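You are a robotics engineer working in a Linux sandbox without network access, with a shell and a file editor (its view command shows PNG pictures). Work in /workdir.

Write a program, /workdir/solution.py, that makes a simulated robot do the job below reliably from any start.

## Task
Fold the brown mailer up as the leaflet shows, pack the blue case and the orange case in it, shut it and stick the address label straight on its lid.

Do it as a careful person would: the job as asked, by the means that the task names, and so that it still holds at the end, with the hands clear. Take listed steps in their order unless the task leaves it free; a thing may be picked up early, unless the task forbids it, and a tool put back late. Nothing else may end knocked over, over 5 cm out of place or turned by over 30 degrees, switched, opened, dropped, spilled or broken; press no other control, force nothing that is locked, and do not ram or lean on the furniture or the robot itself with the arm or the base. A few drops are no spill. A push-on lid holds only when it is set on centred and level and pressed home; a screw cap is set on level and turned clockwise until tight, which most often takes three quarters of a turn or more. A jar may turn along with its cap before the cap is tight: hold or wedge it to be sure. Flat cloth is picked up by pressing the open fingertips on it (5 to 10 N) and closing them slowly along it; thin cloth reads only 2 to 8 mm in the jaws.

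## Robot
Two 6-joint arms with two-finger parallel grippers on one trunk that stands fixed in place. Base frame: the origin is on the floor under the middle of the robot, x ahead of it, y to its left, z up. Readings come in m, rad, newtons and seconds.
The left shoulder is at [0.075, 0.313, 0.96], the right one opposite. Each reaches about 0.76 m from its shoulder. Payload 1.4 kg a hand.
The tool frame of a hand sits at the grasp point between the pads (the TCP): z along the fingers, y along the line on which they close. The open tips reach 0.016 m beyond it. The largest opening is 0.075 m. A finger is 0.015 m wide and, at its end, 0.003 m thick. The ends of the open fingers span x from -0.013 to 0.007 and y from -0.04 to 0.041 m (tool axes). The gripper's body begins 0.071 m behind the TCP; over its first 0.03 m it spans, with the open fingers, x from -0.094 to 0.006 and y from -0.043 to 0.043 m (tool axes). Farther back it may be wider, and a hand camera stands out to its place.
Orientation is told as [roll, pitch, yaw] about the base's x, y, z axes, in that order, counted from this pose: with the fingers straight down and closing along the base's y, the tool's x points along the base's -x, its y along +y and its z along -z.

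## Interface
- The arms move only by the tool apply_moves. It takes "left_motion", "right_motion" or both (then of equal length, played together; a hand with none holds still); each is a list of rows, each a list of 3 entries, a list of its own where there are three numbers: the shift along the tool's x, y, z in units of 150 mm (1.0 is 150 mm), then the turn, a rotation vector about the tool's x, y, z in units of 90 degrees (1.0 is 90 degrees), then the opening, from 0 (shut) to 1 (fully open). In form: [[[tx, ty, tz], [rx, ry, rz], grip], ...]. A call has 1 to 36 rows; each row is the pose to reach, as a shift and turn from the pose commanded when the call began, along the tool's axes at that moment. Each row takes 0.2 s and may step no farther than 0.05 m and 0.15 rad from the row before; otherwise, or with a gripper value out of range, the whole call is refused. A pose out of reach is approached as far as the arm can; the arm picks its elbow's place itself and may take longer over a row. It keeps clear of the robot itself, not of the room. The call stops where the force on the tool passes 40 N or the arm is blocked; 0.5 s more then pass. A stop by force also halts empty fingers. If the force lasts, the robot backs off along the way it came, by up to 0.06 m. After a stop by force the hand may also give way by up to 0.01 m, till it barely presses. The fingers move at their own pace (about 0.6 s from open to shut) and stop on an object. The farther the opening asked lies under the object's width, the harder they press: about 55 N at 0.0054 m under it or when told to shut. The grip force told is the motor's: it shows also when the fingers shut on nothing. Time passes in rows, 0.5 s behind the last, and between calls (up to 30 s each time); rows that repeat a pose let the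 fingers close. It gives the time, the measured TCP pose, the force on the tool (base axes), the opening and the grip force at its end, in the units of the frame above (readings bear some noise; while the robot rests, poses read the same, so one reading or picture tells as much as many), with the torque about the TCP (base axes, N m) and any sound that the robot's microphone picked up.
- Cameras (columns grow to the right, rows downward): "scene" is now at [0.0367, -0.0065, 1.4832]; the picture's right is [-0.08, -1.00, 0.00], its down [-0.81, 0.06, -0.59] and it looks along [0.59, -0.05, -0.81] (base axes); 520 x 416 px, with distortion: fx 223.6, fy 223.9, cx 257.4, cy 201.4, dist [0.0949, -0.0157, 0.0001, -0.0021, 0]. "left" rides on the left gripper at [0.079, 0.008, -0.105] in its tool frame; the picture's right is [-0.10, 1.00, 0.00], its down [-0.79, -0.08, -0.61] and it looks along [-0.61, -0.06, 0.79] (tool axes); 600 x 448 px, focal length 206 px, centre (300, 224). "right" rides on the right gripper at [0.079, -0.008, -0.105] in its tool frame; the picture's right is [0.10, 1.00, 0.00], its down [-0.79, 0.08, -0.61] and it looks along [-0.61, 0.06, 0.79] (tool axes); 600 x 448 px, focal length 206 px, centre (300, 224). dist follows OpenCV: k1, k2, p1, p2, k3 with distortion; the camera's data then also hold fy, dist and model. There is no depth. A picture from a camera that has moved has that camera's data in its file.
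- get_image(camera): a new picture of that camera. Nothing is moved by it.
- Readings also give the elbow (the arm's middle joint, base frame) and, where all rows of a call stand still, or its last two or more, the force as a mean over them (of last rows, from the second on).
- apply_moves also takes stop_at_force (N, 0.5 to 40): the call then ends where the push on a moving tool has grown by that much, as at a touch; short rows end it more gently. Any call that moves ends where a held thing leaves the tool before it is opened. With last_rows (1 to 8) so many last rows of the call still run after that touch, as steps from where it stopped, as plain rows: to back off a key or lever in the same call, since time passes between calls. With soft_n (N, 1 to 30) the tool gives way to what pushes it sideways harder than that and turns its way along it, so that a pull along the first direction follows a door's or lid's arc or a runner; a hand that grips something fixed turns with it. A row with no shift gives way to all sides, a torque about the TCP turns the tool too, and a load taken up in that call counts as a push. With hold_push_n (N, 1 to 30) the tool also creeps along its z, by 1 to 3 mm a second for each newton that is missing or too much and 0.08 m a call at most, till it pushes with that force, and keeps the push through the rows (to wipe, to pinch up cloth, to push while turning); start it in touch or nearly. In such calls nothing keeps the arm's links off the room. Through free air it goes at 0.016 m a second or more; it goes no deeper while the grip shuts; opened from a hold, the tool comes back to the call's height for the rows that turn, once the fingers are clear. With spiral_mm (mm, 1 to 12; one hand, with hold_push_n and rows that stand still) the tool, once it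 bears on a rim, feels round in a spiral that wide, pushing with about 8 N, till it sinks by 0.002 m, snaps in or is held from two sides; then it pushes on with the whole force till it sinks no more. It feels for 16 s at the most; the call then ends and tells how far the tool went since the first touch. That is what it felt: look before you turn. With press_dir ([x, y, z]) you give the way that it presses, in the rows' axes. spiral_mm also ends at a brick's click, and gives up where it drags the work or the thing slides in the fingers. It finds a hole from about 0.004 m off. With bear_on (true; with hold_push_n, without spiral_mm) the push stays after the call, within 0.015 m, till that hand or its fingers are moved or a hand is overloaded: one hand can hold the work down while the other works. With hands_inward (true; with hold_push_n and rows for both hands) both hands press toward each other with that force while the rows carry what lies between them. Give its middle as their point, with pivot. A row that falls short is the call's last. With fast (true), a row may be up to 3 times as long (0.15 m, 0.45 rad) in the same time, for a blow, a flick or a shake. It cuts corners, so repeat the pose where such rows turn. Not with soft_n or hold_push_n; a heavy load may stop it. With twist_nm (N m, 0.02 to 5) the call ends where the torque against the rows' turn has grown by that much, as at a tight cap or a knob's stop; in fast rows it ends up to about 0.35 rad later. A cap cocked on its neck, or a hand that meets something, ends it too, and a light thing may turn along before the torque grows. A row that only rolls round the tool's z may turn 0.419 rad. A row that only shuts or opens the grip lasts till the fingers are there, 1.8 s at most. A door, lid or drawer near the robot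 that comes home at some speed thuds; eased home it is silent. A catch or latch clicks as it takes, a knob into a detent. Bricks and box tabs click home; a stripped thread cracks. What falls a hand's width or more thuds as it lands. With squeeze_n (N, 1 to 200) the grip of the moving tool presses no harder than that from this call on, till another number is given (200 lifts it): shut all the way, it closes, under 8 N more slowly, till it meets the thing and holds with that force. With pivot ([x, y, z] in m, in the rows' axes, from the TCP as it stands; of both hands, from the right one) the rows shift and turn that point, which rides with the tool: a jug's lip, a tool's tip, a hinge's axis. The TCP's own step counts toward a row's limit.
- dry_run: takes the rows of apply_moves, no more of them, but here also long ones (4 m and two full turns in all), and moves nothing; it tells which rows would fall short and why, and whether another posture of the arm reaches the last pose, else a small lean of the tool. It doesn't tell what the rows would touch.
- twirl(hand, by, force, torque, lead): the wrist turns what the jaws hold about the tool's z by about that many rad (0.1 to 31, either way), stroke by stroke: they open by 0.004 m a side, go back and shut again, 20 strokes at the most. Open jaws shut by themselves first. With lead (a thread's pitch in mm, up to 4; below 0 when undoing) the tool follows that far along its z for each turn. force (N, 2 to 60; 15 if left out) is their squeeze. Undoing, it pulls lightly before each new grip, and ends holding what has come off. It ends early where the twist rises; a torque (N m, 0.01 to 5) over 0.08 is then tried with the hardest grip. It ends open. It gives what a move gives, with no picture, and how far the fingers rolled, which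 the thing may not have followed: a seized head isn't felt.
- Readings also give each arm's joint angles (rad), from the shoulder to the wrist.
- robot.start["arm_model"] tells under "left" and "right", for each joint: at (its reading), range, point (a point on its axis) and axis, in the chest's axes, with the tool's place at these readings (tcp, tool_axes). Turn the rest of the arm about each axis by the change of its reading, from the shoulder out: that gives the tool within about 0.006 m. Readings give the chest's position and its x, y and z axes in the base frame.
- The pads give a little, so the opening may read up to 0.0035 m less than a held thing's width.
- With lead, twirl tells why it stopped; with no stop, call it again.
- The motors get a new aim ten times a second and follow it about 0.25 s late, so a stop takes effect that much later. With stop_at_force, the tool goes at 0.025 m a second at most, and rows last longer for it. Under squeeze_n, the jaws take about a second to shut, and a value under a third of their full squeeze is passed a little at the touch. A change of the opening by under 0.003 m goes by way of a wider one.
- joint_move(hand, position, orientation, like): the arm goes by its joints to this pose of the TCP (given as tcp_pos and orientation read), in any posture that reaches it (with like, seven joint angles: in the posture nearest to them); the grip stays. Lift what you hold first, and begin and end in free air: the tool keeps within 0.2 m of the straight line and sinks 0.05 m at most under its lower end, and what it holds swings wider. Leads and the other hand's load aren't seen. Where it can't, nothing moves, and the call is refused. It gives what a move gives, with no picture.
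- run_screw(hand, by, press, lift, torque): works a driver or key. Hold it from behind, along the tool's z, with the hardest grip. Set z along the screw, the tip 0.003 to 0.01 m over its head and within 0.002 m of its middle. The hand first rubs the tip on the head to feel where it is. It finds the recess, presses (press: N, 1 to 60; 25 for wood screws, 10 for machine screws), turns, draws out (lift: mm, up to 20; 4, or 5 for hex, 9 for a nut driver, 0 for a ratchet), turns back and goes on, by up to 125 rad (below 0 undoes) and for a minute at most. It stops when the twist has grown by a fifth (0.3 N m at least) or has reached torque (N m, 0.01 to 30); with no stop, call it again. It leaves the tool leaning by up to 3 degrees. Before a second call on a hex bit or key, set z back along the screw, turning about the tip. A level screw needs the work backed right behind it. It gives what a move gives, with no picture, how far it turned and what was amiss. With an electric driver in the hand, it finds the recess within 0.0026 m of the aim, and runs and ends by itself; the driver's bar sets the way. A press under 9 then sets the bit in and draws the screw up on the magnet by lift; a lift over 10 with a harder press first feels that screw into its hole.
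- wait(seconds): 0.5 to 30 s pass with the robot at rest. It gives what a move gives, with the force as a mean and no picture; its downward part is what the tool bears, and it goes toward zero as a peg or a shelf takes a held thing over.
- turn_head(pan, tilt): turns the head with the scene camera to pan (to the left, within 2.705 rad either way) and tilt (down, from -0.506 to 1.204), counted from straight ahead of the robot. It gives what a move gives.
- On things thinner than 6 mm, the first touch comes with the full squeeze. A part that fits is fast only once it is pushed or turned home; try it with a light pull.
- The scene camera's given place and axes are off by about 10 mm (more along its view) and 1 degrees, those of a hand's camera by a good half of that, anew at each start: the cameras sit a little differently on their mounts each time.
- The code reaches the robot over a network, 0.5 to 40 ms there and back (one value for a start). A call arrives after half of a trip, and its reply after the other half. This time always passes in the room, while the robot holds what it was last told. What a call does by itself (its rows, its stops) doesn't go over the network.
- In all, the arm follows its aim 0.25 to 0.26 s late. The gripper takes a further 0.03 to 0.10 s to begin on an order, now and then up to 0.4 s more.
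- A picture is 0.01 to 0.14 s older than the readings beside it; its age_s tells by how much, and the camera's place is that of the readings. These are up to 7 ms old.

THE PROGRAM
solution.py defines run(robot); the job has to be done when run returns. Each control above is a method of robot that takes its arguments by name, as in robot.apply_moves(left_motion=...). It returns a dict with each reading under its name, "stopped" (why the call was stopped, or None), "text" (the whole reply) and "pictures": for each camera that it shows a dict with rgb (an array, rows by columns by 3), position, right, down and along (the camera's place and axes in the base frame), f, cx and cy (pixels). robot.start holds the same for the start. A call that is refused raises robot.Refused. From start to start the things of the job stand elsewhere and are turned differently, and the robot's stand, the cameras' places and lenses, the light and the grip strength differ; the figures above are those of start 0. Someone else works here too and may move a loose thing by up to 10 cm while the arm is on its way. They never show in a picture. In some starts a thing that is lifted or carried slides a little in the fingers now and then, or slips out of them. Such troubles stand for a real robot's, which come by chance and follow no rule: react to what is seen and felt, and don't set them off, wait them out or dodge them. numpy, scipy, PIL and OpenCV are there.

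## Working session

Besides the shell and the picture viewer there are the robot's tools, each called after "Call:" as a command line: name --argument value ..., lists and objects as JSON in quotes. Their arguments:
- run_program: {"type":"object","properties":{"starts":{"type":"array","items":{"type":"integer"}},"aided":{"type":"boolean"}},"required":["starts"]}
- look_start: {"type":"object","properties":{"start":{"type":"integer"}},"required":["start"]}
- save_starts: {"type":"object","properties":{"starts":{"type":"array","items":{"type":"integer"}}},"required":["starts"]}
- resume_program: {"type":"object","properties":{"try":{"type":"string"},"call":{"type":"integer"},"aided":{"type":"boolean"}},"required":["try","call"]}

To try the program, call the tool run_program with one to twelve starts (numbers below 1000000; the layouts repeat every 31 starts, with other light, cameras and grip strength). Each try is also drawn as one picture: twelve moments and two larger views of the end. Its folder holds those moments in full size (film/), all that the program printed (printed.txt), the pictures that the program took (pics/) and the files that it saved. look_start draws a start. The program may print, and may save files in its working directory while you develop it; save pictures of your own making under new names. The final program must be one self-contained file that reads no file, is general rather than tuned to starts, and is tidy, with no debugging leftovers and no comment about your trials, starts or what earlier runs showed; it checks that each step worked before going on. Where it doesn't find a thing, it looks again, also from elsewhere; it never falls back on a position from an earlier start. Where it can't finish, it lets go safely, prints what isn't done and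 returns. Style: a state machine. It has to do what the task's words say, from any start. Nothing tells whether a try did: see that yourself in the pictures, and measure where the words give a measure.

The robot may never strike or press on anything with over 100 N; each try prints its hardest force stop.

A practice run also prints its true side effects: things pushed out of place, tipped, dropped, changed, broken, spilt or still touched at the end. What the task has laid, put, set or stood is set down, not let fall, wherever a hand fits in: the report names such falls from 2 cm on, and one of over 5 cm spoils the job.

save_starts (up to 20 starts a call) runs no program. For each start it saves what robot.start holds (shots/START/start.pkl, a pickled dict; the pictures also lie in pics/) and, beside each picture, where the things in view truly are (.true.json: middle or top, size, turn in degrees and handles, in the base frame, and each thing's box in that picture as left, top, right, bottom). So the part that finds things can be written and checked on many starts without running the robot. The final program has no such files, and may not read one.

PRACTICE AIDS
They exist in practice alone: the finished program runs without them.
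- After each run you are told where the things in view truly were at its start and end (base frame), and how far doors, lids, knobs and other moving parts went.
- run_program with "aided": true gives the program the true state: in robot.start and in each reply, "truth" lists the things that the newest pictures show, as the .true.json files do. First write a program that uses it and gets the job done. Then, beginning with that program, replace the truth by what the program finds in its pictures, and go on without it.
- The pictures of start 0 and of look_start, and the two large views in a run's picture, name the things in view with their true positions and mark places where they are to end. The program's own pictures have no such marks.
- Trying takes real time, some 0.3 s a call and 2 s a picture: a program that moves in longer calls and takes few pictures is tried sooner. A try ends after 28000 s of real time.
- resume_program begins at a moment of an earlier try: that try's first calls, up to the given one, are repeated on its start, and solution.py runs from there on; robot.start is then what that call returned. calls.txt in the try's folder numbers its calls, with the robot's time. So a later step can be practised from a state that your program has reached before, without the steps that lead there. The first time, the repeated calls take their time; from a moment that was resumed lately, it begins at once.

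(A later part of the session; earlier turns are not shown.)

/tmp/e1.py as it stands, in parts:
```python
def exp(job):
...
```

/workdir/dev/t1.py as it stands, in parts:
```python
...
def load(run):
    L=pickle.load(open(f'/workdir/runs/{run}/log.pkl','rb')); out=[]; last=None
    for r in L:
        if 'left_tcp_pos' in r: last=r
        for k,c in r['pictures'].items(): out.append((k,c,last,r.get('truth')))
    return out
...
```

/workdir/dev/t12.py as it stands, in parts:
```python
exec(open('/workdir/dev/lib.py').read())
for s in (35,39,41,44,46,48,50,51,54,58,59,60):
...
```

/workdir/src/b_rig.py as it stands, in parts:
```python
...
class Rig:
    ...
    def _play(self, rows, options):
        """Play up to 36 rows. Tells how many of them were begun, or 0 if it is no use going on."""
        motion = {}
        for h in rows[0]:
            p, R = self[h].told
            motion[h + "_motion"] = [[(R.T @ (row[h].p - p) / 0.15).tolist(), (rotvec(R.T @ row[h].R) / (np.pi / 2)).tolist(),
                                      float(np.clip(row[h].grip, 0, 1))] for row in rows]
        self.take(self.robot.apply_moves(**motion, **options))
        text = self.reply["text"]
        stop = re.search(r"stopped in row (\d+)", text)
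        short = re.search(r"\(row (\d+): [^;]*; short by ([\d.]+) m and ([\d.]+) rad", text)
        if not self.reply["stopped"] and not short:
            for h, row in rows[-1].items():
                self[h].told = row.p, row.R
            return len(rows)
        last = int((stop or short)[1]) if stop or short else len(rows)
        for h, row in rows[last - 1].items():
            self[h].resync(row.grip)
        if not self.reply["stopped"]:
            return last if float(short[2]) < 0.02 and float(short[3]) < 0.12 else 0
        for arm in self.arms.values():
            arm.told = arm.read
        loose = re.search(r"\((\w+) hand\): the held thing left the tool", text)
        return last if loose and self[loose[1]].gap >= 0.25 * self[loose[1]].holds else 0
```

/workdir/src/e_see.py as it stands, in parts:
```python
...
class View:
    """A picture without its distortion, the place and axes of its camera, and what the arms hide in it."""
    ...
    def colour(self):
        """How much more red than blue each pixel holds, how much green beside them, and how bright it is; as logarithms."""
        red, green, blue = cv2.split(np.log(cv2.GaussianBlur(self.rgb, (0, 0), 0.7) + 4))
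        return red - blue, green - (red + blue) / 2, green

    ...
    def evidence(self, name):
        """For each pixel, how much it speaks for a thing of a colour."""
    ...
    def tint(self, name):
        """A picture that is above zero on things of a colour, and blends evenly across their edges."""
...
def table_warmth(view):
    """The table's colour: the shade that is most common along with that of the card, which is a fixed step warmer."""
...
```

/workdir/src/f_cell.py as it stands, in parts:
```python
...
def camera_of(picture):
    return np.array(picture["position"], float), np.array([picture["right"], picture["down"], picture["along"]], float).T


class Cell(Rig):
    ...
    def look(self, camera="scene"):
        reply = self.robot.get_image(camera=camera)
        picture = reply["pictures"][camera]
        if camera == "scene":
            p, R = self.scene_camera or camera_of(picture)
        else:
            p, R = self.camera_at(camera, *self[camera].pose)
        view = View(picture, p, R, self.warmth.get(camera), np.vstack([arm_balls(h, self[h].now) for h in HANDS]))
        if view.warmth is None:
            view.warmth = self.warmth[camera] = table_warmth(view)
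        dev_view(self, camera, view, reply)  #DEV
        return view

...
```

View /workdir/my/a.png

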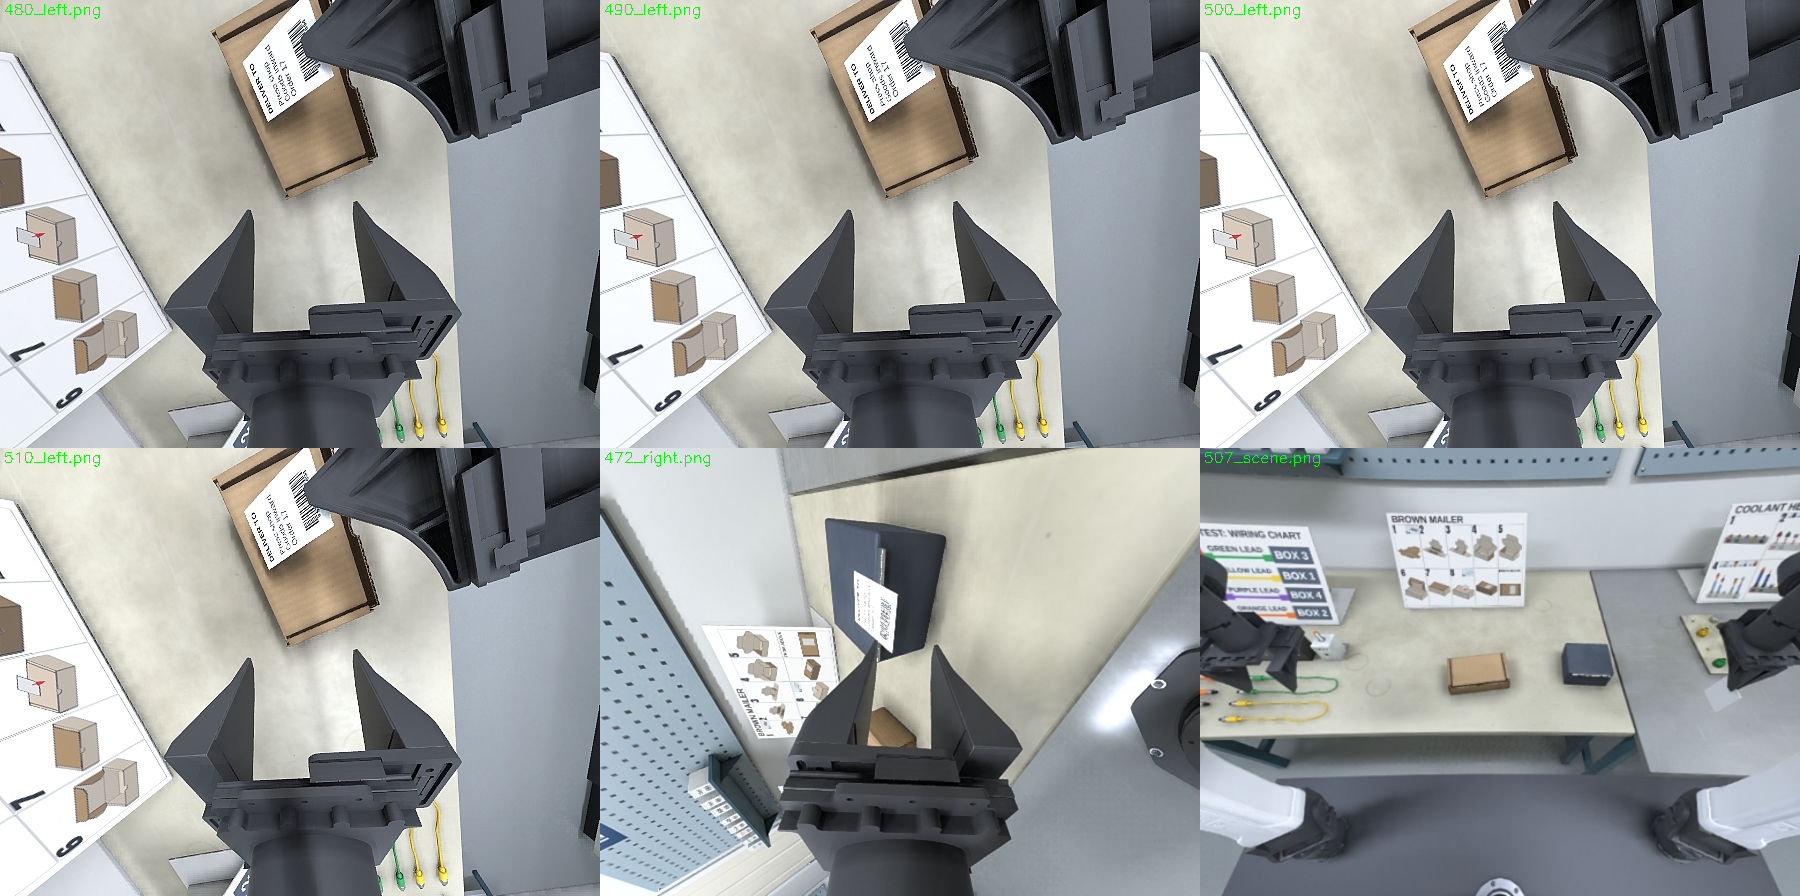

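```bash
cd /workdir; cat > /tmp/p.py <<'E'
exec(open('/workdir/dev/lib.py').read())
def raw(f,warmth=None):
    j=json.load(open(f.replace('.png','.json'))); j['rgb']=cv2.imread(f)[...,::-1]
    return View(j,*camera_of(j),warmth)
d='/workdir/runs/126_start104/pics/'
fs=sorted(glob.glob(d+'*_left.png'))
v0=raw(fs[1]); print(fs[:3])
for f in fs[:4]:
    v=raw(f); print(f[-12:],table_warmth(v))
w=table_warmth(raw(fs[1]))
v=raw(d+'480_left.png',w)
print('tablelight',v.table_light)
for name,(x,y) in dict(label=(275,40),label2=(290,100),card=(320,150),table=(150,130),table2=(400,200)).items():
    print(name,v.rgb[y,x],[round(float(c[y,x]),2) for c in v.colour],'tint',v.tint('paper')[y,x],v.evidence('bright')[y,x])
a=np.uint8(np.clip(128+v.tint('paper')*4,0,255)); b=np.uint8((v.evidence('bright')>0)*255); c=np.uint8((v.evidence('card')>0)*255)
cv2.imwrite('/workdir/my/a.png',np.hstack([a,b,c]))
E
python3 /tmp/p.py
```

```text
['/workdir/runs/126_start104/pics/000_left.png', '/workdir/runs/126_start104/pics/008_left.png', '/workdir/runs/126_start104/pics/011_left.png']
000_left.png 0.05888731777667999
008_left.png 0.05774258077144623
011_left.png 0.059237632900476456
013_left.png 0.0639241635799408
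tablelight 5.335689
label [254. 255. 255.] [-0.01, 0.0, 5.56] tint 54.8034750739337 -0.5
label2 [255. 255. 255.] [-0.0, 0.0, 5.55] tint 53.90213377268685 -0.5
card [177. 153. 123.] [0.35, 0.03, 5.06] tint -22.24165424751851 -0.5
table [198. 196. 186.] [0.06, 0.02, 5.3] tint 28.72601024144896 -0.5
table2 [193. 193. 187.] [0.03, 0.02, 5.28] tint 34.34217439554277 -0.5
```

View /workdir/my/a.png

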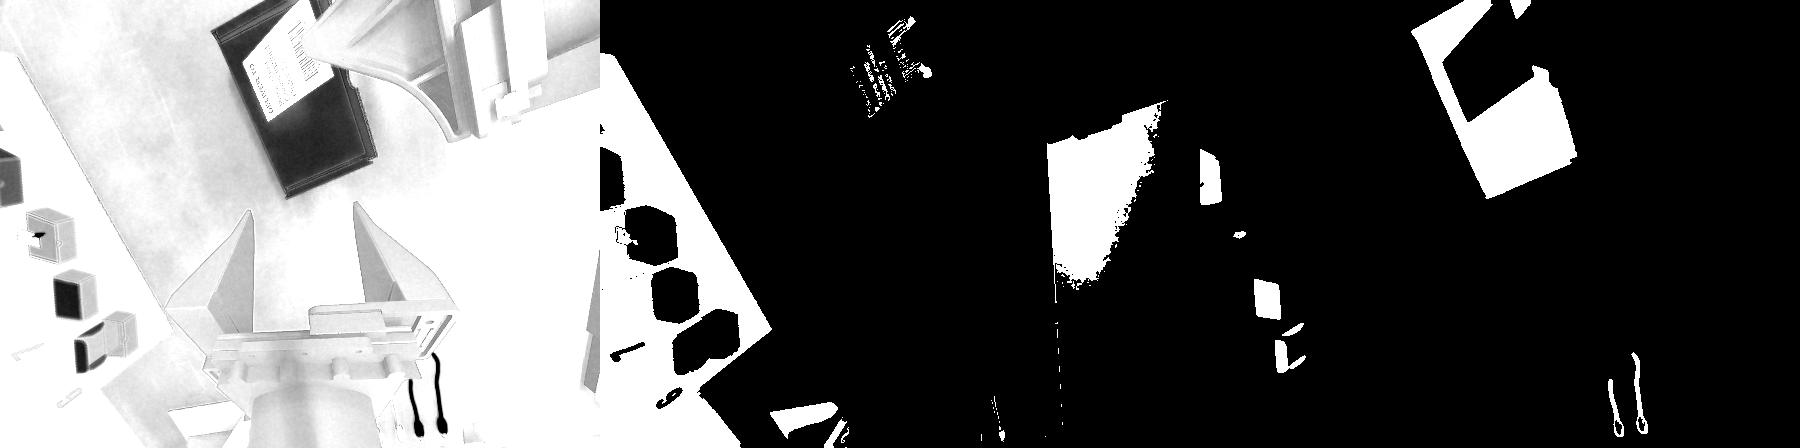

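```bash
cd /workdir; cat > /tmp/p.py <<'E'
exec(open('/workdir/dev/lib.py').read())
def raw(f,warmth=None):
    j=json.load(open(f.replace('.png','.json'))); j['rgb']=cv2.imread(f)[...,::-1]
    return View(j,*camera_of(j),warmth)
out={}
seen=set()
for d in sorted(glob.glob('/workdir/runs/1[0-9][0-9]_start*'))[::-1]:
    s=d.split('start')[1]
    if s in seen: continue
    for cam in ('scene','left','right'):
        fs=sorted(glob.glob(d+'/pics/*_%s.png'%cam))
        if len(fs)<8: continue
        seen.add(s)
        v=raw(fs[1]); v.warmth=table_warmth(v)
        sat=[np.mean(cv2.imread(f)[...,0]>=250) for f in fs[-2:]]
        m=abs(v.colour[0]-v.warmth)<0.04
        out.setdefault(cam,[]).append((v.warmth,np.exp(v.table_light)-4,max(sat),int(s)))
for cam,r in out.items():
    r=np.array(r); print(cam,len(r),'warmth',np.percentile(r[:,0],[0,5,50,95,100]).round(2),'light',np.percentile(r[:,1],[0,5,50,95,100]).round(),'brightest',r[np.argsort(-r[:,1])[:5],3])
E
python3 /tmp/p.py; ls shots | wc -l; cat runs/126_start98/calls.txt | awk '{print $1,$2,$4}' | sed -n '395,470p' | tr '\n' ';' | sed 's/apply_moves/m/g; s/get_image/IMG/g'
```

```text
scene 104 warmth [-0.   0.1  0.2  0.3  0.3] light [112. 137. 172. 205. 214.] brightest [50. 38. 57. 70. 19.]
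left 100 warmth [-0.1  0.1  0.2  0.3  0.3] light [132. 140. 169. 204. 221.] brightest [ 16. 104.  77.  65.  38.]
right 100 warmth [-0.   0.1  0.2  0.3  0.3] light [129. 147. 179. 215. 226.] brightest [30. 19. 35. 50. 56.]
31
395 728.7 m;396 728.7 IMG;397 733.7 m;398 733.7 IMG;399 735.8 m;400 739.8 m;401 739.8 IMG;402 740.0 IMG;403 744.8 m;404 744.9 IMG;405 749.7 m;406 753.7 m;407 755.9 m;408 761.0 m;409 761.0 IMG;410 762.6 m;411 764.2 m;412 765.8 m;413 769.0 m;414 779.5 wait;415 782.2 m;416 783.6 m;417 784.3 m;418 785.6 m;419 786.6 m;420 787.6 m;421 788.4 m;422 792.4 m;423 797.2 m;424 797.2 IMG;425 802.7 m;426 802.7 IMG;427 808.2 m;428 808.3 IMG;429 812.7 m;430 812.7 IMG;431 814.1 m;432 816.4 m;433 833.0 m;434 833.8 m;435 834.9 m;436 836.2 m;437 840.0 m;438 840.1 IMG;439 840.2 IMG;440 840.3 IMG;441 845.4 m;442 845.4 IMG;443 847.1 m;444 848.3 m;445 850.0 m;446 850.9 m;447 852.1 m;448 853.5 m;449 854.6 m;450 855.7 m;451 859.2 wait;452 861.0 m;453 861.7 m;454 863.1 m;455 864.0 m;456 868.8 m;457 868.8 IMG;458 873.1 m;459 873.1 IMG;460 874.8 m;461 875.9 m;462 877.6 m;463 878.9 m;464 880.2 m;465 881.1 m;466 882.1 m;467 883.0 m;468 883.9 m;469 884.9 m;470 885.8 m;
```

View /workdir/runs/126_start98/film.png

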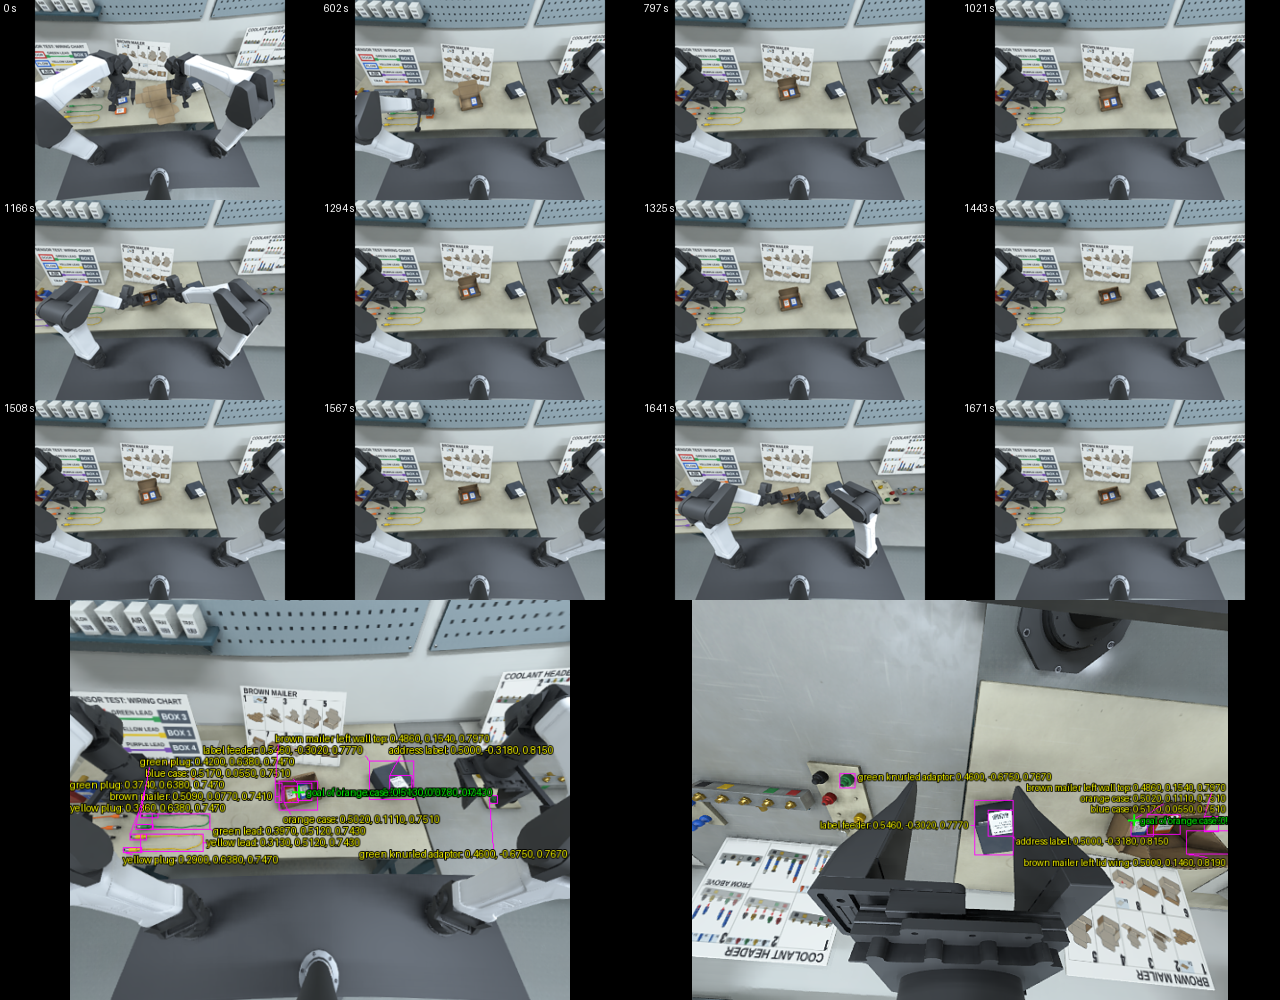

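```bash
cd /workdir; cat > dev/crop.py <<'E'
import cv2,glob,sys,json,numpy as np
d=glob.glob('/workdir/runs/%s'%sys.argv[1])[0]; a,b=int(sys.argv[2]),int(sys.argv[3])
calls=[l.split() for l in open(d+'/calls.txt') if l.strip() and l.split()[0].isdigit()]
gi=[c for c in calls if c[3]=='get_image']
fs=sorted(f for f in glob.glob(d+'/pics/*.png') if not f.split('/')[-1].startswith('000'))
print(len(gi),len(fs))
ims=[]
for c,f in zip(gi[::-1],fs[::-1]):
    if a<=int(c[0])<=b:
        im=cv2.imread(f)
        if 'scene' in f: im=im[120:250,170:330]
        im=cv2.resize(im,(300,244),interpolation=cv2.INTER_CUBIC if 'scene' in f else cv2.INTER_AREA)
        cv2.putText(im,'#%s %ss'%(c[0],c[1]),(3,14),0,.5,(0,0,255),1); ims.insert(0,im)
while len(ims)%6: ims.append(ims[0]*0)
cv2.imwrite('/workdir/my/a.png',np.vstack([np.hstack(ims[i:i+6]) for i in range(0,len(ims),6)]))
E
python3 dev/crop.py 126_start98 365 510;  cat runs/126_start98/calls.txt | awk '{print $1,$2,$4}' | sed -n '471,520p' | tr '\n' ';' | sed 's/apply_moves/m/g; s/get_image/IMG/g'
```

```text
159 159
471 886.7 m;472 887.7 m;473 892.3 m;474 893.8 m;475 895.8 m;476 901.3 m;477 902.9 m;478 904.2 m;479 914.7 wait;480 915.6 m;481 916.6 m;482 921.2 m;483 921.2 IMG;484 926.3 m;485 926.3 IMG;486 931.4 m;487 935.7 m;488 937.8 m;489 942.9 m;490 942.9 IMG;491 944.3 m;492 945.7 m;493 947.3 m;494 950.5 m;495 961.0 wait;496 964.1 m;497 965.5 m;498 966.2 m;499 967.9 m;500 968.9 m;501 969.8 m;502 970.5 m;503 974.8 m;504 979.9 m;505 979.9 IMG;506 985.0 m;507 985.0 IMG;508 990.1 m;509 990.1 IMG;510 994.9 m;511 994.9 IMG;512 996.3 m;513 998.2 m;514 1014.5 m;515 1015.2 m;516 1016.3 m;517 1017.5 m;518 1021.3 m;519 1021.3 IMG;520 1021.4 IMG;
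```

View /workdir/my/a.png

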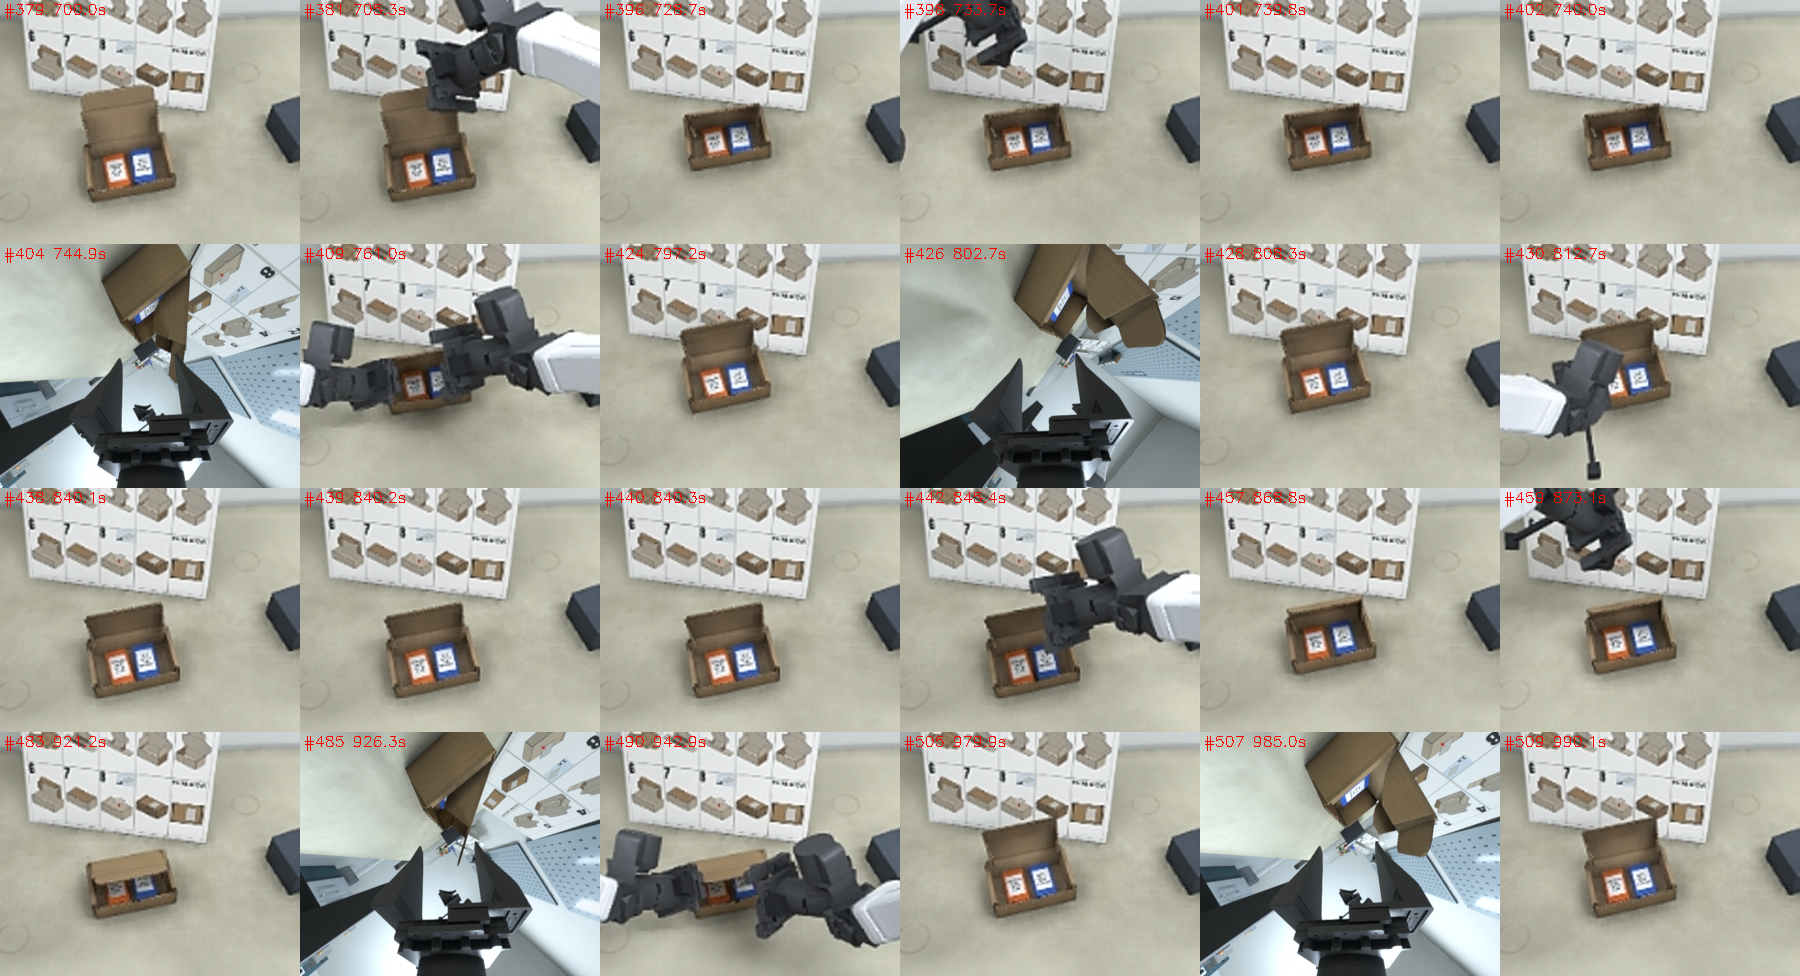

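```bash
cd /workdir; for f in runs/12[345]_start*/log.txt; do echo -n "$(basename $(dirname $f) | cut -c10-): "; awk '/STATE bend_flap/{f=1;next} /STATE tuck_lid/{exit} f && /\.bend_flap/' $f | sed -E 's/.*lag\(([^)]*)\) g[0-9.]+ (.*) \| m ([-0-9]+) ([-0-9]+) .*/\2 y\4;/' | sed 's/back [0-9]* //; s/flap /f/; s/lid /l/; s/[lr]w [0-9]* //g' | tr -d '\n' | cut -c1-130; echo; done | head -40; awk '/STATE bend_flap/{f=1} /STATE press_lid/{exit} f' runs/125_start94/log.txt | cut -c1-150; grep -n "def flap_grip" -A12 src/g_poses.py; grep -n "BENDING_X" src/*.py | head -4
```

```text
61: f39 l2 y7;f70 l-1 y8;f90 y8;f103 l5 y9;f59 y7;

62: f44 l-0 y3;f72 y4;f93 y5;f108 y5;f62 y3;

63: f41 l-0 y8;f70 y9;f91 y10;f108 y10;f61 y8;

64: f41 l-0 y3;f69 y4;f90 y4;f106 y4;f59 l4 y2;

65: f42 l-0 y5;f70 y6;f90 y6;f107 y6;f60 l2 y5;

66: f44 l-1 y0;f74 y2;f94 y2;f110 y2;f64 y1;

67: f40 l0 y9;f69 y10;f90 l-3 y10;f106 y10;f58 l5 y8;

68: f45 l-0 y4;f73 y5;f93 y6;f110 y6;f63 y5;

69: f40 l-1 y9;f70 y10;f90 y10;f107 y11;f60 l4 y8;

70: f40 l-0 y4;f69 y5;f90 y5;f106 y5;f59 l4 y4;

71: f41 l-0 y5;f70 y7;f90 y6;f106 y6;f59 l5 y4;

72: f41 l1 y10;f70 l-2 y10;f90 y10;f107 y11;f59 l5 y8;

70: f40 l0 y3;f69 y4;f90 y5;f106 y5;f60 y4;

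73: f42 l-0 y7;f70 y8;f91 y9;f107 y9;f61 y7;

74: 
75: f43 l-1 y2;f72 y3;f92 y3;f108 y3;f61 l3 y2;

76: f41 l-1 y2;f69 y3;f90 y3;f106 y3;f58 l5 y1;

77: f44 l-0 y6;f71 y7;f92 y7;f108 y7;f62 y6;

78: f40 l-1 y2;f69 y3;f90 y3;f106 y3;f58 l5 y1;

79: f44 l-1 y4;f72 y4;f92 y5;f109 y5;f63 y4;

80: f41 l-1 y2;f71 y3;f91 y3;f107 y3;f60 l3 y2;
 641 STATE bend_flap #347 at <x 455 y 64 yaw -80 plate 0 front 82 z 0 roll 0 pitch 0 back 83 lid 1 flap 13> back 85 flap 6 front 81 lbe 89 lfe 90 li 1
 646   fit n378/0.88 m 7 2 -0 -0d back 81(85) lid 1(1) flap 17(6)
 648   .hold_flap r(-5 69 164) lag(1 1 -0) g59.7  | m 7 2 -0 -0d
 649   .shut r(-6 59 161) lag(0 -0 -2) g24.8  | m 7 2 -0 -0d
 650   .shut r(-5 55 159) lag(1 -4 -3) g2.2 flap 17 lid 7 | m 8 8 -0 -0d
 651   .hold_flap r(-6 56 158) lag(0 -4 -4) g2.3  | m 8 8 -0 -0d
 652   .bend_flap r(-5 68 157) lag(1 -5 -2) g2.3 flap 40 lid -1 | m 8 8 1 -0d
 654   .bend_flap r(-8 85 151) lag(-2 -1 0) g2.3 back 82 flap 70 | m 7 8 5 -0d t6
 655   .bend_flap r(-7 90 147) lag(-1 -0 2) g2.3 flap 90 | m 7 9 7 -0d t8
 656   .bend_flap r(-7 92 144) lag(-1 -1 4) g2.3 flap 107 | m 8 9 8 1d t8
 661   .bend_flap r(-4 61 157) lag(2 3 -1) g2.3 flap 60 lid 4 | m 7 7 -0 -1d
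 662   .ease r(-6 60 158) lag(0 2 -0) g2.3  | m 7 7 -0 -1d
 663   .let_go r(-6 59 158) lag(-0 2 -1) g59.8 lid 1 | m 7 7 -0 -1d
 664   .let_go r(41 18 185) lag(-2 1 -2) g59.8  | m 7 7 -0 -1d
 669   fit n452/0.87 m 7 1 -0 -1d back 82(82) lid 1(1) flap 56(60)
 669 STATE tuck_lid #364 at <x 461 y 64 yaw -80 plate 0 front 82 z 0 roll 0 pitch 0 back 82 lid 1 flap 56> back 82 flap 60 front 81 lbe 89 lfe 89 li 1
 673   fit n436/0.90 m 7 1 -0 -1d back 81(82) lid 2(1) flap 56(60)
 675   .fork_flap l(-12 79 181) lag(-0 -1 -2) g75.0  | m 7 1 -0 -1d
 676   .fork_flap l(-13 64 166) lag(-1 1 -5) g75.0 flap 75 lid 9 | m 7 1 -0 -1d
 677   .fork_flap l(-15 49 145) lag(-3 -1 -7) g67.8 back 84 flap 98 lid 13 | m 7 1 -0 -1d
 678   .fork_flap l(-13 44 142) lag(-1 1 0) g48.7 flap 110 lid 10 | m 7 1 -0 -1d
 679   .fork_flap l(-13 35 141) lag(-1 -2 0) g30.6  | m 7 1 -0 -1d
 680   .tuck_lid l(-13 19 138) lag(-1 2 5) g30.7 back 88 | m 7 1 -0 -1d
 681   .tuck_lid l(-13 7 131) lag(-1 4 7) g30.7 back 91 flap 115 lid 17 | m 7 1 -0 -1d
 682   .tuck_lid l(-11 -4 123) lag(1 5 8) g30.8 lid 26 | m 7 1 -0 -1d
 683   .tuck_lid l(-9 -15 111) lag(3 2 6) g30.8 lid 38 | m 7 1 -0 -1d
 684   .tuck_lid l(-9 -24 99) lag(3 -0 5) g30.8 lid 49 | m 7 1 -0 -1d
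 685   .tuck_lid l(-8 -32 81) lag(4 -4 -1) g30.8 lid 64 | m 7 2 -0 -1d
 686   .tuck_lid l(-8 -35 70) lag(4 -4 -1) g31.0 flap 111 lid 73 | m 7 2 -0 -1d
 687   .tuck_lid l(-8 -38 73) lag(4 2 6) g36.5 flap 104 lid 70 | m 7 2 -0 -1d
 693   .meet_lid r(45 -18 71) lag(-0 -2 -4) g0.0 lid 79 | m 7 2 -0 -1d
 695   .tuck_lid l(-42 -73 110) lag(-1 -2 -3) g36.1 flap 95 | m 7 2 -0 0d
116:def flap_grip(m, hand, x, tilt, grip=0.0, push=(0, 0)):
117-    """The jaws round the tuck flap, near its crease. The push is to the back and up."""
118-    point = m.on("flap", x, FLAP_Y + 12 + 2.5 * grip)[0]
119-    return at_tip(point, m.R @ across(hand, tilt, FLAP_LEAN[hand]), grip, push=m.way(0, *push))
120-
121-
122-def flap_press(m, tilt, grip, off=2, press=0, down=0):
123-    """The left hand's front fingertip on the outside of the tuck flap."""
124-    point, Q = m.on("flap", -12, FLAP_Y + 37, -off)
125-    R = m.R @ across("left", tilt, 35)
126-    return at_tip(point, R, grip, finger_toward(R, m.way(0, -1, 0)), Q[:, 2] * press - EZ * down)
127-
128-
src/g_poses.py:9:BENDING_X = -6
src/h_layout.py:68:    for hand, x in (("left", -25), ("right", 25), ("right", BENDING_X)):
src/h_layout.py:71:    yield m, {"right": flap_grip(m.but(lid=-20, flap=116), "right", BENDING_X, 87)}
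src/j_job.py:498:        self.hold_flap("right", BENDING_X)
```

```bash
cd /workdir; sed -n 1,125p src/h_layout.py
```

```text
# ---------------------------------------------------------------- choosing where on the table each piece of work is done

WALLS_UP = {"front": 88, "back": 75}
BOXED = side_done("left") | side_done("right") | {"front": 82}
WINGS_IN = {"left wing": 95, "right wing": 95}
SHUT = BOXED | WINGS_IN | {"back": 91, "lid": 90, "flap": 90}
LABEL_X, LABEL_PINCH = 16, -16
WING_DRIFT = 12  # folding the wings pushes the box back
LOW_CLUTTER = 0.006  # a fingertip may come this far over the outline of a lead
BLANK_MIDDLE = np.array([0.0, 40.0])


def scoop_scenes(m, _):
    for r, tilt in ((123, 10), (124, 42), (98, 62)):
        yield m, {"left": end_way(m, 0, r, tilt, 0.3, above=-1)}


def handover_scenes(m, before):
    way = front_way(hanging(m).but(front=4), FRONT_GRASP).but(grip=0.9)
    yield hanging(m), {"left": lifted_way(hanging(m)), "right": way}
    yield hanging(m), {"left": lifted_way(hanging(m)).back(0.05, 0.6), "right": way.back(0.06)}
    for t in (0.3, 0.6):
        yield before.toward(m, t).but({name: angle * t for name, angle in HANG.items()}, propped=1), {}


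def held_up(m):
    """A scene with the mailer in the right hand."""
    return m, {"right": front_way(m, FRONT_GRASP)}


def raising_scenes(m, before):
    for plate, front in ((20, 8), (50, 3), (84, 2)):
        yield held_up(m.but(plate=plate, front=front))
    yield held_up(before.toward(m, 0.6).but(pitch=-25, roll=6, propped=1))


def creasing_scenes(m, before):
    for plate in (84, 115, 150):
        yield held_up(m.but(plate=plate))
    for t in (0.25, 0.5, 0.75):
        yield held_up(spun(before, m, t).but(plate=80, z=0.008))


def left_scenes(m, before):
    yield from side_scenes(m, "left")
    yield held_up(m.but(front=8, plate=36))
    for t in (0.3, 0.6, 0.8, 1):
        yield held_up(swung_back(before, m, t))


def right_scenes(m, before):
    yield from side_scenes(m, "right")
    yield before.toward(m, 0.5).but(WALLS_UP | side_done("left"), z=0.012), {}


def side_scenes(m, hand):
    m = m.but(WALLS_UP | (side_done("left") if hand == "right" else {}))
    holder = front_way(m, FRONT_GRASP) if hand == "left" else side_grip(m, "left")
    yield m, {OTHER[hand]: holder.but(push=-14 * EZ), hand: side_way(m, hand, 0, 0, 60, r=78, above=20)}
    for outer, rolled, tilt, grip in ((8, 0, 60, 0), (50, 0, 42, 0), (92, 30, 5, 0), (92, 95, 0, 0.8), (92, 180, 0, 0.2)):
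        yield m.but(side_folds(hand, outer, rolled)), {hand: side_way(m, hand, outer, rolled, tilt, grip=grip)}


def closing_scenes(m, _):
    m = m.but(BOXED)
    for hand, x in (("left", -25), ("right", 25), ("right", BENDING_X)):
        yield m, {hand: flap_grip(m.but(flap=10), hand, x, 25, 0.8).back(0.05)}
        yield m, {hand: flap_grip(m.but(lid=-3, flap=28), hand, x, 20)}
    yield m, {"right": flap_grip(m.but(lid=-20, flap=116), "right", BENDING_X, 87)}
    yield m, {"left": flap_press(m.but(flap=60), 5, 1, off=25)}
    yield m, {"left": flap_span(m.but(lid=78, flap=112), 50, 0.32), "right": lid_press(m.but(lid=84))}
    for x in (-30, 30):
        yield m, {"left": case_grip(Case(x=m.at(x, 0, 0)[0], y=m.at(x, 0, 0)[1], yaw=m["yaw"]), 0.7)}
    yield m, {"left": wipe_way(m, LABEL_X, 24, 58)}


def labelling_scenes(m, hold):
    for y, z, rise in ((-38, 75, 25), (-6, 62, 25), (0, 120, 30)):
        yield m, {"right": label_way(m, hold, (LABEL_X, LABEL_PINCH + y, z), 0.16, rise)}


# For each piece of work: where the mailer best lies for it (x, y, yaw), and some moments of it and of the way there.
STATIONS = {
    "scoop": ((0.43, 0.08, -70), scoop_scenes),
    "handover": ((0.42, 0.07, -65), handover_scenes),
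    "raising": ((0.425, 0.08, -66), raising_scenes),
    "creasing": ((0.385, 0.153, -150), creasing_scenes),
    "left": ((0.432, 0.05, -78), left_scenes),
    "right": ((0.44, 0.12, -85), right_scenes),
    "closing": ((0.41, 0.06, -78), closing_scenes)}


def rim_points(thing, step=0.02):
    slabs = thing.slabs()
    corners = [outline @ R.T + t for R, t, outline, _ in slabs]
    return np.vstack(corners + [carried(slabs, *rim_of(thing, step)[:2])])


BLANK_RIM = rim_points(Mailer(), 0.03) - [0, 0, TABLE]


def blank_between(a, b, t):
    """The flat blank part of the way between two places, turning about its middle."""
    middle = a.at(*BLANK_MIDDLE, 0) * (1 - t) + b.at(*BLANK_MIDDLE, 0) * t
    return a.placed(BLANK_MIDDLE, middle, a["yaw"] + (b["yaw"] - a["yaw"]) * t)


def strokes_between(a, b):
    """The places at which the strokes end that slide the blank from one place to another."""
    n = max(abs(b["yaw"] - a["yaw"]) / 52, np.linalg.norm(b.at(*BLANK_MIDDLE, 0) - a.at(*BLANK_MIDDLE, 0)) / 0.17)
    return [blank_between(a, b, k / np.ceil(n)) for k in range(1, int(np.ceil(n)) + 1)] if n > 0.02 else []


def swept(places):
    """The blank's rim all along its way through some places."""
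    steps = [blank_between(a, b, t) for a, b in zip(places, places[1:]) for t in (0.2, 0.4, 0.6, 0.8, 1)]
    return [BLANK_RIM @ m.R.T + m.middle for m in steps]


class Layout(Cell):
    """The robot with a plan of its table."""

    def __init__(self, robot):
```

```bash
cd /workdir; grep -n "def side_grip" -A8 src/g_poses.py; sed -n 1,18p src/g_poses.py; awk '/def ease/{f=1} /def slide_path|def case_hold|def spot_case/{if(f)exit} f' src/i_skills.py; sed -n 125,175p src/h_layout.py
```

```text
100:def side_grip(m, hand, grip=0):
101-    """The jaws round a finished side wall; higher and more from the front if the lid's wing is in the way."""
102-    y, z, forward = (-10, 38, 50) if m[hand + " wing"] > 45 else (0, 14, 25)
103-    return at_tip(m.at(-SIDE[hand] * 80, y, z), m.R @ astride(hand, 0, forward), grip)
104-
105-
106-def case_grip(case, grip, forward=PACKING_LEAN):
107-    """The jaws round a case, leaning along it."""
108-    return at_tip(case.at(0, 0, 8), case.R @ astride("left", 0, forward), grip)


# ---------------------------------------------------------------- waypoints on the mailer (degrees and millimetres)

FRONT_GRASP = (42, 19, 33)
HANG = {"roll": 17, "pitch": -32}
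SIDE_SWING = {"left": 25, "right": 28}
FLAP_LEAN = {"left": 32, "right": 44}
BENDING_X = -6
FORK = 0.41
PACKING_LEAN = 25
CASE_LEANS = (25, 10, 40, -5, 55, -20, -35)


def heading(azimuth, rise, swing=0, camera=1):
    """Tool axes with one pad above the other: the wrist lies toward an azimuth, raised, then swung toward the camera's side."""
    return rot_z(azimuth * DEG) @ aim(lean(90 - rise, 0), EY * camera) @ rot_y(-swing * DEG)

    def ease(self, hand):
        """Take the push off a hand; gives its waypoint."""
        way = self[hand].goal.but(push=(0, 0, 0))
        self.run(hand, way, ramp=5)
        return way

    def lift_off(self, hand, height=0.03):
        self.run(hand, self.ease(hand).but(EZ * height))

    def let_go(self, hand, grip, distance):
        way = self.ease(hand)
        self.run(hand, way.but(grip=grip), rest=1, squeeze_n=200)
        self.run(hand, way.back(distance, grip))

    def shut(self, hand, squeeze=200, way=None, between=(1.2, 4)):
        """Close the jaws. Tells whether they hold something whose width is between two figures (mm)."""
        arm = self[hand]
        self.run(hand, (way or arm.goal).but(grip=0), rest=2, squeeze_n=squeeze)
        for _ in range(5):
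            if arm.squeeze < 10:
                self.run(hand, arm.goal, rest=2)
        arm.holds, arm.taken_at, arm.load = arm.gap * (between[0] < arm.gap * 1000 < between[1]), arm.goal, None
        return arm.holds > 0

    def lag(self, hand):
        """How far the fingertips are from where they were sent."""
        return np.linalg.norm(self[hand].tip() - self[hand].goal.tip)

    def withdraw(self, hand):
        """Let go and draw a hand back from the work, whatever it was doing."""
        arm = self[hand]
        if not self.parked(hand):
            start = arm.now.but(grip=min(1.0, arm.gap / OPENING + 0.15 * (arm.gap > 0.001)))
            space = self.space(hand, but=("mailer",))
            ends = [start.back(back).but(EZ * up) for back, up in ((0.06, 0), (0.04, 0.03), (0, 0.05), (0.02, 0.01))]
            end = max(ends, key=lambda way: min(space.gap(way), 0.005))
            arm.holds = 0.0
            self.move({hand: [arm.now.but(grip=arm.goal.grip), start, start, end]}, step=0.02, ramp=5, squeeze_n=200)
            self.park(hand)

    def clear_hands(self):
        """Lower what the left hand has lifted to where it was taken from, and draw both hands back."""
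        arm = self["left"]
        if arm.holds and arm.goal.p[2] > arm.taken_at.p[2] + 0.015:
            self.withdraw("right")
            far = np.linalg.norm((arm.goal.p - arm.taken_at.p)[:2]) > 0.02
            high = arm.goal.but(EZ * far * max(0, TABLE + 0.085 - arm.goal.tip[2]), push=(0, 0, 0))
            over = arm.taken_at.but(EZ * (high.tip - arm.taken_at.tip))
            self.move({"left": [high, *self.space("left").line(high, over), arm.taken_at]}, step=0.02)
        for hand in sorted(HANDS, key=lambda hand: self[hand].holds):
            self.withdraw(hand)

    def follow(self, hand, steps, limit):
        """Lead a hand through (waypoint, panel axes) pairs, adding up to a limit the force that its lag shows to be missing.
        Tells whether it kept up."""
        extra = np.zeros(3)
        for way, Q in steps:
            self.run(hand, way.but(push=way.push + Q @ extra), step=0.015)
            if self.lag(hand) > 0.021:
                return False
            extra += 0.7 * Q.T @ self[hand].stiffness(way) @ (way.tip - self[hand].tip())
            extra *= min(1, limit / np.linalg.norm(extra))
        return self.lag(hand) < 0.012

    def overbend(self, hand, panel, spot, top, force, usual, tilts, other_states=(), counter=None):
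        """Push a small panel round its crease with the closed fingertips, far enough for it to stay upright.
        With counter, the other hand pushes back at the end."""
        m = self.mailer

        def on(angle, m=m):
            point, Q = m.but({panel: angle}).on(panel, *spot, -4.5)
            return point + EZ * 0.006 * (angle < -20), Q

        angles = (-30, 0, 35, 70, 105, 135, top)
        scenes = [(state.but({panel: max(a, 0)}), on(a, state)[0], None) for state in (m, *other_states) for a in angles]

        def fouling(R):
            """How ill the fingers' edges lie for pressing a wing flat: they must not come to bear on the lid."""
            straight, slanting = FINGER_EDGES @ R.T @ m.frames["lid"][0][:, 2]
            return 0.025 * (max(0, 0.1 - straight) + abs(slanting - 0.05))

        if "wing" in panel:
            R = self.best_axes(hand, scenes, (panel, "lid"), m.R @ usual, tilts, fouling)
        else:
            R = self.best_axes(hand, scenes, (panel,), m.R @ usual, tilts)

        def way(angle, share=0.0):
            point, Q = on(angle)
            return at_tip(point, R, push=Q[:, 2] * force * share)

        self.go(hand, way(-33))
        self.run(hand, way(-5), way(12, 0.8), way(30, 1), step=0.012)
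        if not self.follow(hand, [(way(a, 1), on(a)[1]) for a in (60, 90, 120, 140, top, top)], limit=2):
            self.run(hand, self[hand].now.but(grip=0), way(20), way(20).back(0.03), step=0.015)
            raise Trouble("the %s is stuck" % panel)
        if counter:
            self.run_both({hand: way(top, 2.5), OTHER[hand]: counter}, ramp=1.2)
        self.wait(2)
        dev_moved(self, {}, True)  #DEV
        if counter:
            self.run_both({hand: way(top, 0.8), OTHER[hand]: counter.but(push=-3 * EZ)})
        self.run(hand, way(130, 0.4), way(100), way(70), step=0.015)
        away = max((way(70).back(0.03), way(70).but(EZ * 0.03)), key=lambda way: min(self[hand].joint_margin(way), 0.05))
        self.run(hand, away, step=0.015)
        self.fold({panel: 90})

    def take_side(self):
        """Take hold of the finished left side with the left hand."""
        way = side_grip(self.mailer, "left", 0.45)
        self.go("left", way.back(0.075))
        self.confirm({"back": 3, "lid": 4, "flap": 8})
        way = side_grip(self.mailer, "left", 0.45)
        self.run("left", way, step=0.02)
        if not self.shut("left", 50, between=(5, 16)):
            raise Trouble("the left hand didn't get hold of the side wall")

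    def carry_box(self, to):
        """Set the box down elsewhere with the left hand, which holds its side."""
        start = side_grip(self.mailer, "left")
        self.fold(x=to["x"], y=to["y"], yaw=to["yaw"])
        end = side_grip(self.mailer, "left")
        self.run("left", start, start.but(EZ * 0.012), end.but(EZ * 0.012), end, end.but(push=-4 * EZ), ramp=5, step=0.02)

    # ------------------------------------------------------------ the cases

    def __init__(self, robot):
        super().__init__(robot)
        self.stations = {}
        self.label_hold = self.label_rise = None

    def scenes(self, name, m):
        names = list(STATIONS)
        yield from STATIONS[name][1](m, self.stations.get(names[names.index(name) - 1]))
        if name == "closing":
            yield from labelling_scenes(m.but(SHUT), self.label_hold)

    def choose_label_hold(self, boxes):
        """A way to pinch the label that has room at the feeder, and also over a box in one of some places."""
        arm, space = self["right"], self.space("right", but=("mailer", "other arm", "feeder", *CASES))
        options = [(1e-4 * abs(swing) + 1e-4 * abs(rise - 25) + 0.001 * (camera < 0), ((swing, camera), rise))
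                   for swing in range(-30, 51, 10) for camera in (1, -1) for rise in (15, 25, 35, 45, 52)]

        def gaps(option):
            hold, rise = option
            for point in ((0, -62, 13), (0, -24, 1), (0, -10, 75)):
                way = label_way(self.label, hold, point, 0.5, rise)
                yield min(space.gap(way, ["joints"]), 0.1 * arm.joint_margin(way))
            yield 0.1 * max(min(arm.joint_margin(ways["right"]) for _, ways in labelling_scenes(m, hold)) for m in boxes)

        (self.label_hold, self.label_rise), _ = best_of(options, gaps, 0.02)
        note("label hold", self.label_hold, self.label_rise, "room %.0f" % (_ * 1000))  #DEV

    def scene_gaps(self, scenes, but=()):
        """The room that the mailer and the arms have in some scenes: to other things, to the joints' stops and on the table."""
        things = self.obstacles(but)
        for m, ways in scenes:
            for hand, way in ways.items():
                margin = self[hand].joint_margin(way)
                yield min(0.008 + 0.085 * margin, 0.4 * margin)
                gaps = Space(self[hand], things).gaps(way)
                yield min(gaps[name] for name in things)
                yield from (min(gaps[name] + 0.013, 3 * gaps[name]) for name in ("trunk", "shoulder"))
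                if way.push[2] < -5:
                    asked = Way(*chain(hand, self[hand].aims(way))[:2], 0)
                    yield Space(self[hand], {}).gaps(asked)["trunk"] + 0.015
                if way.tip[2] < TABLE + 0.012 and hand == "left":
                    yield way.tip[0] - self.bench.edge
            rim = rim_points(m, 0.04)
            yield min(thing.distance(rim).min() for thing in things.values())
            front = min(m.at(x, -FLOOR_Y, 0)[0] for x in (-FLOOR_X, FLOOR_X))
            yield front - self.bench.edge + 0.025 + m.middle[2] - TABLE + m["plate"]

    def station_room(self, name, m):
        return min(self.scene_gaps(self.scenes(name, Mailer(x=m["x"], y=m["y"], yaw=m["yaw"])), CASES))

    def choose_station(self, name, but=()):
```

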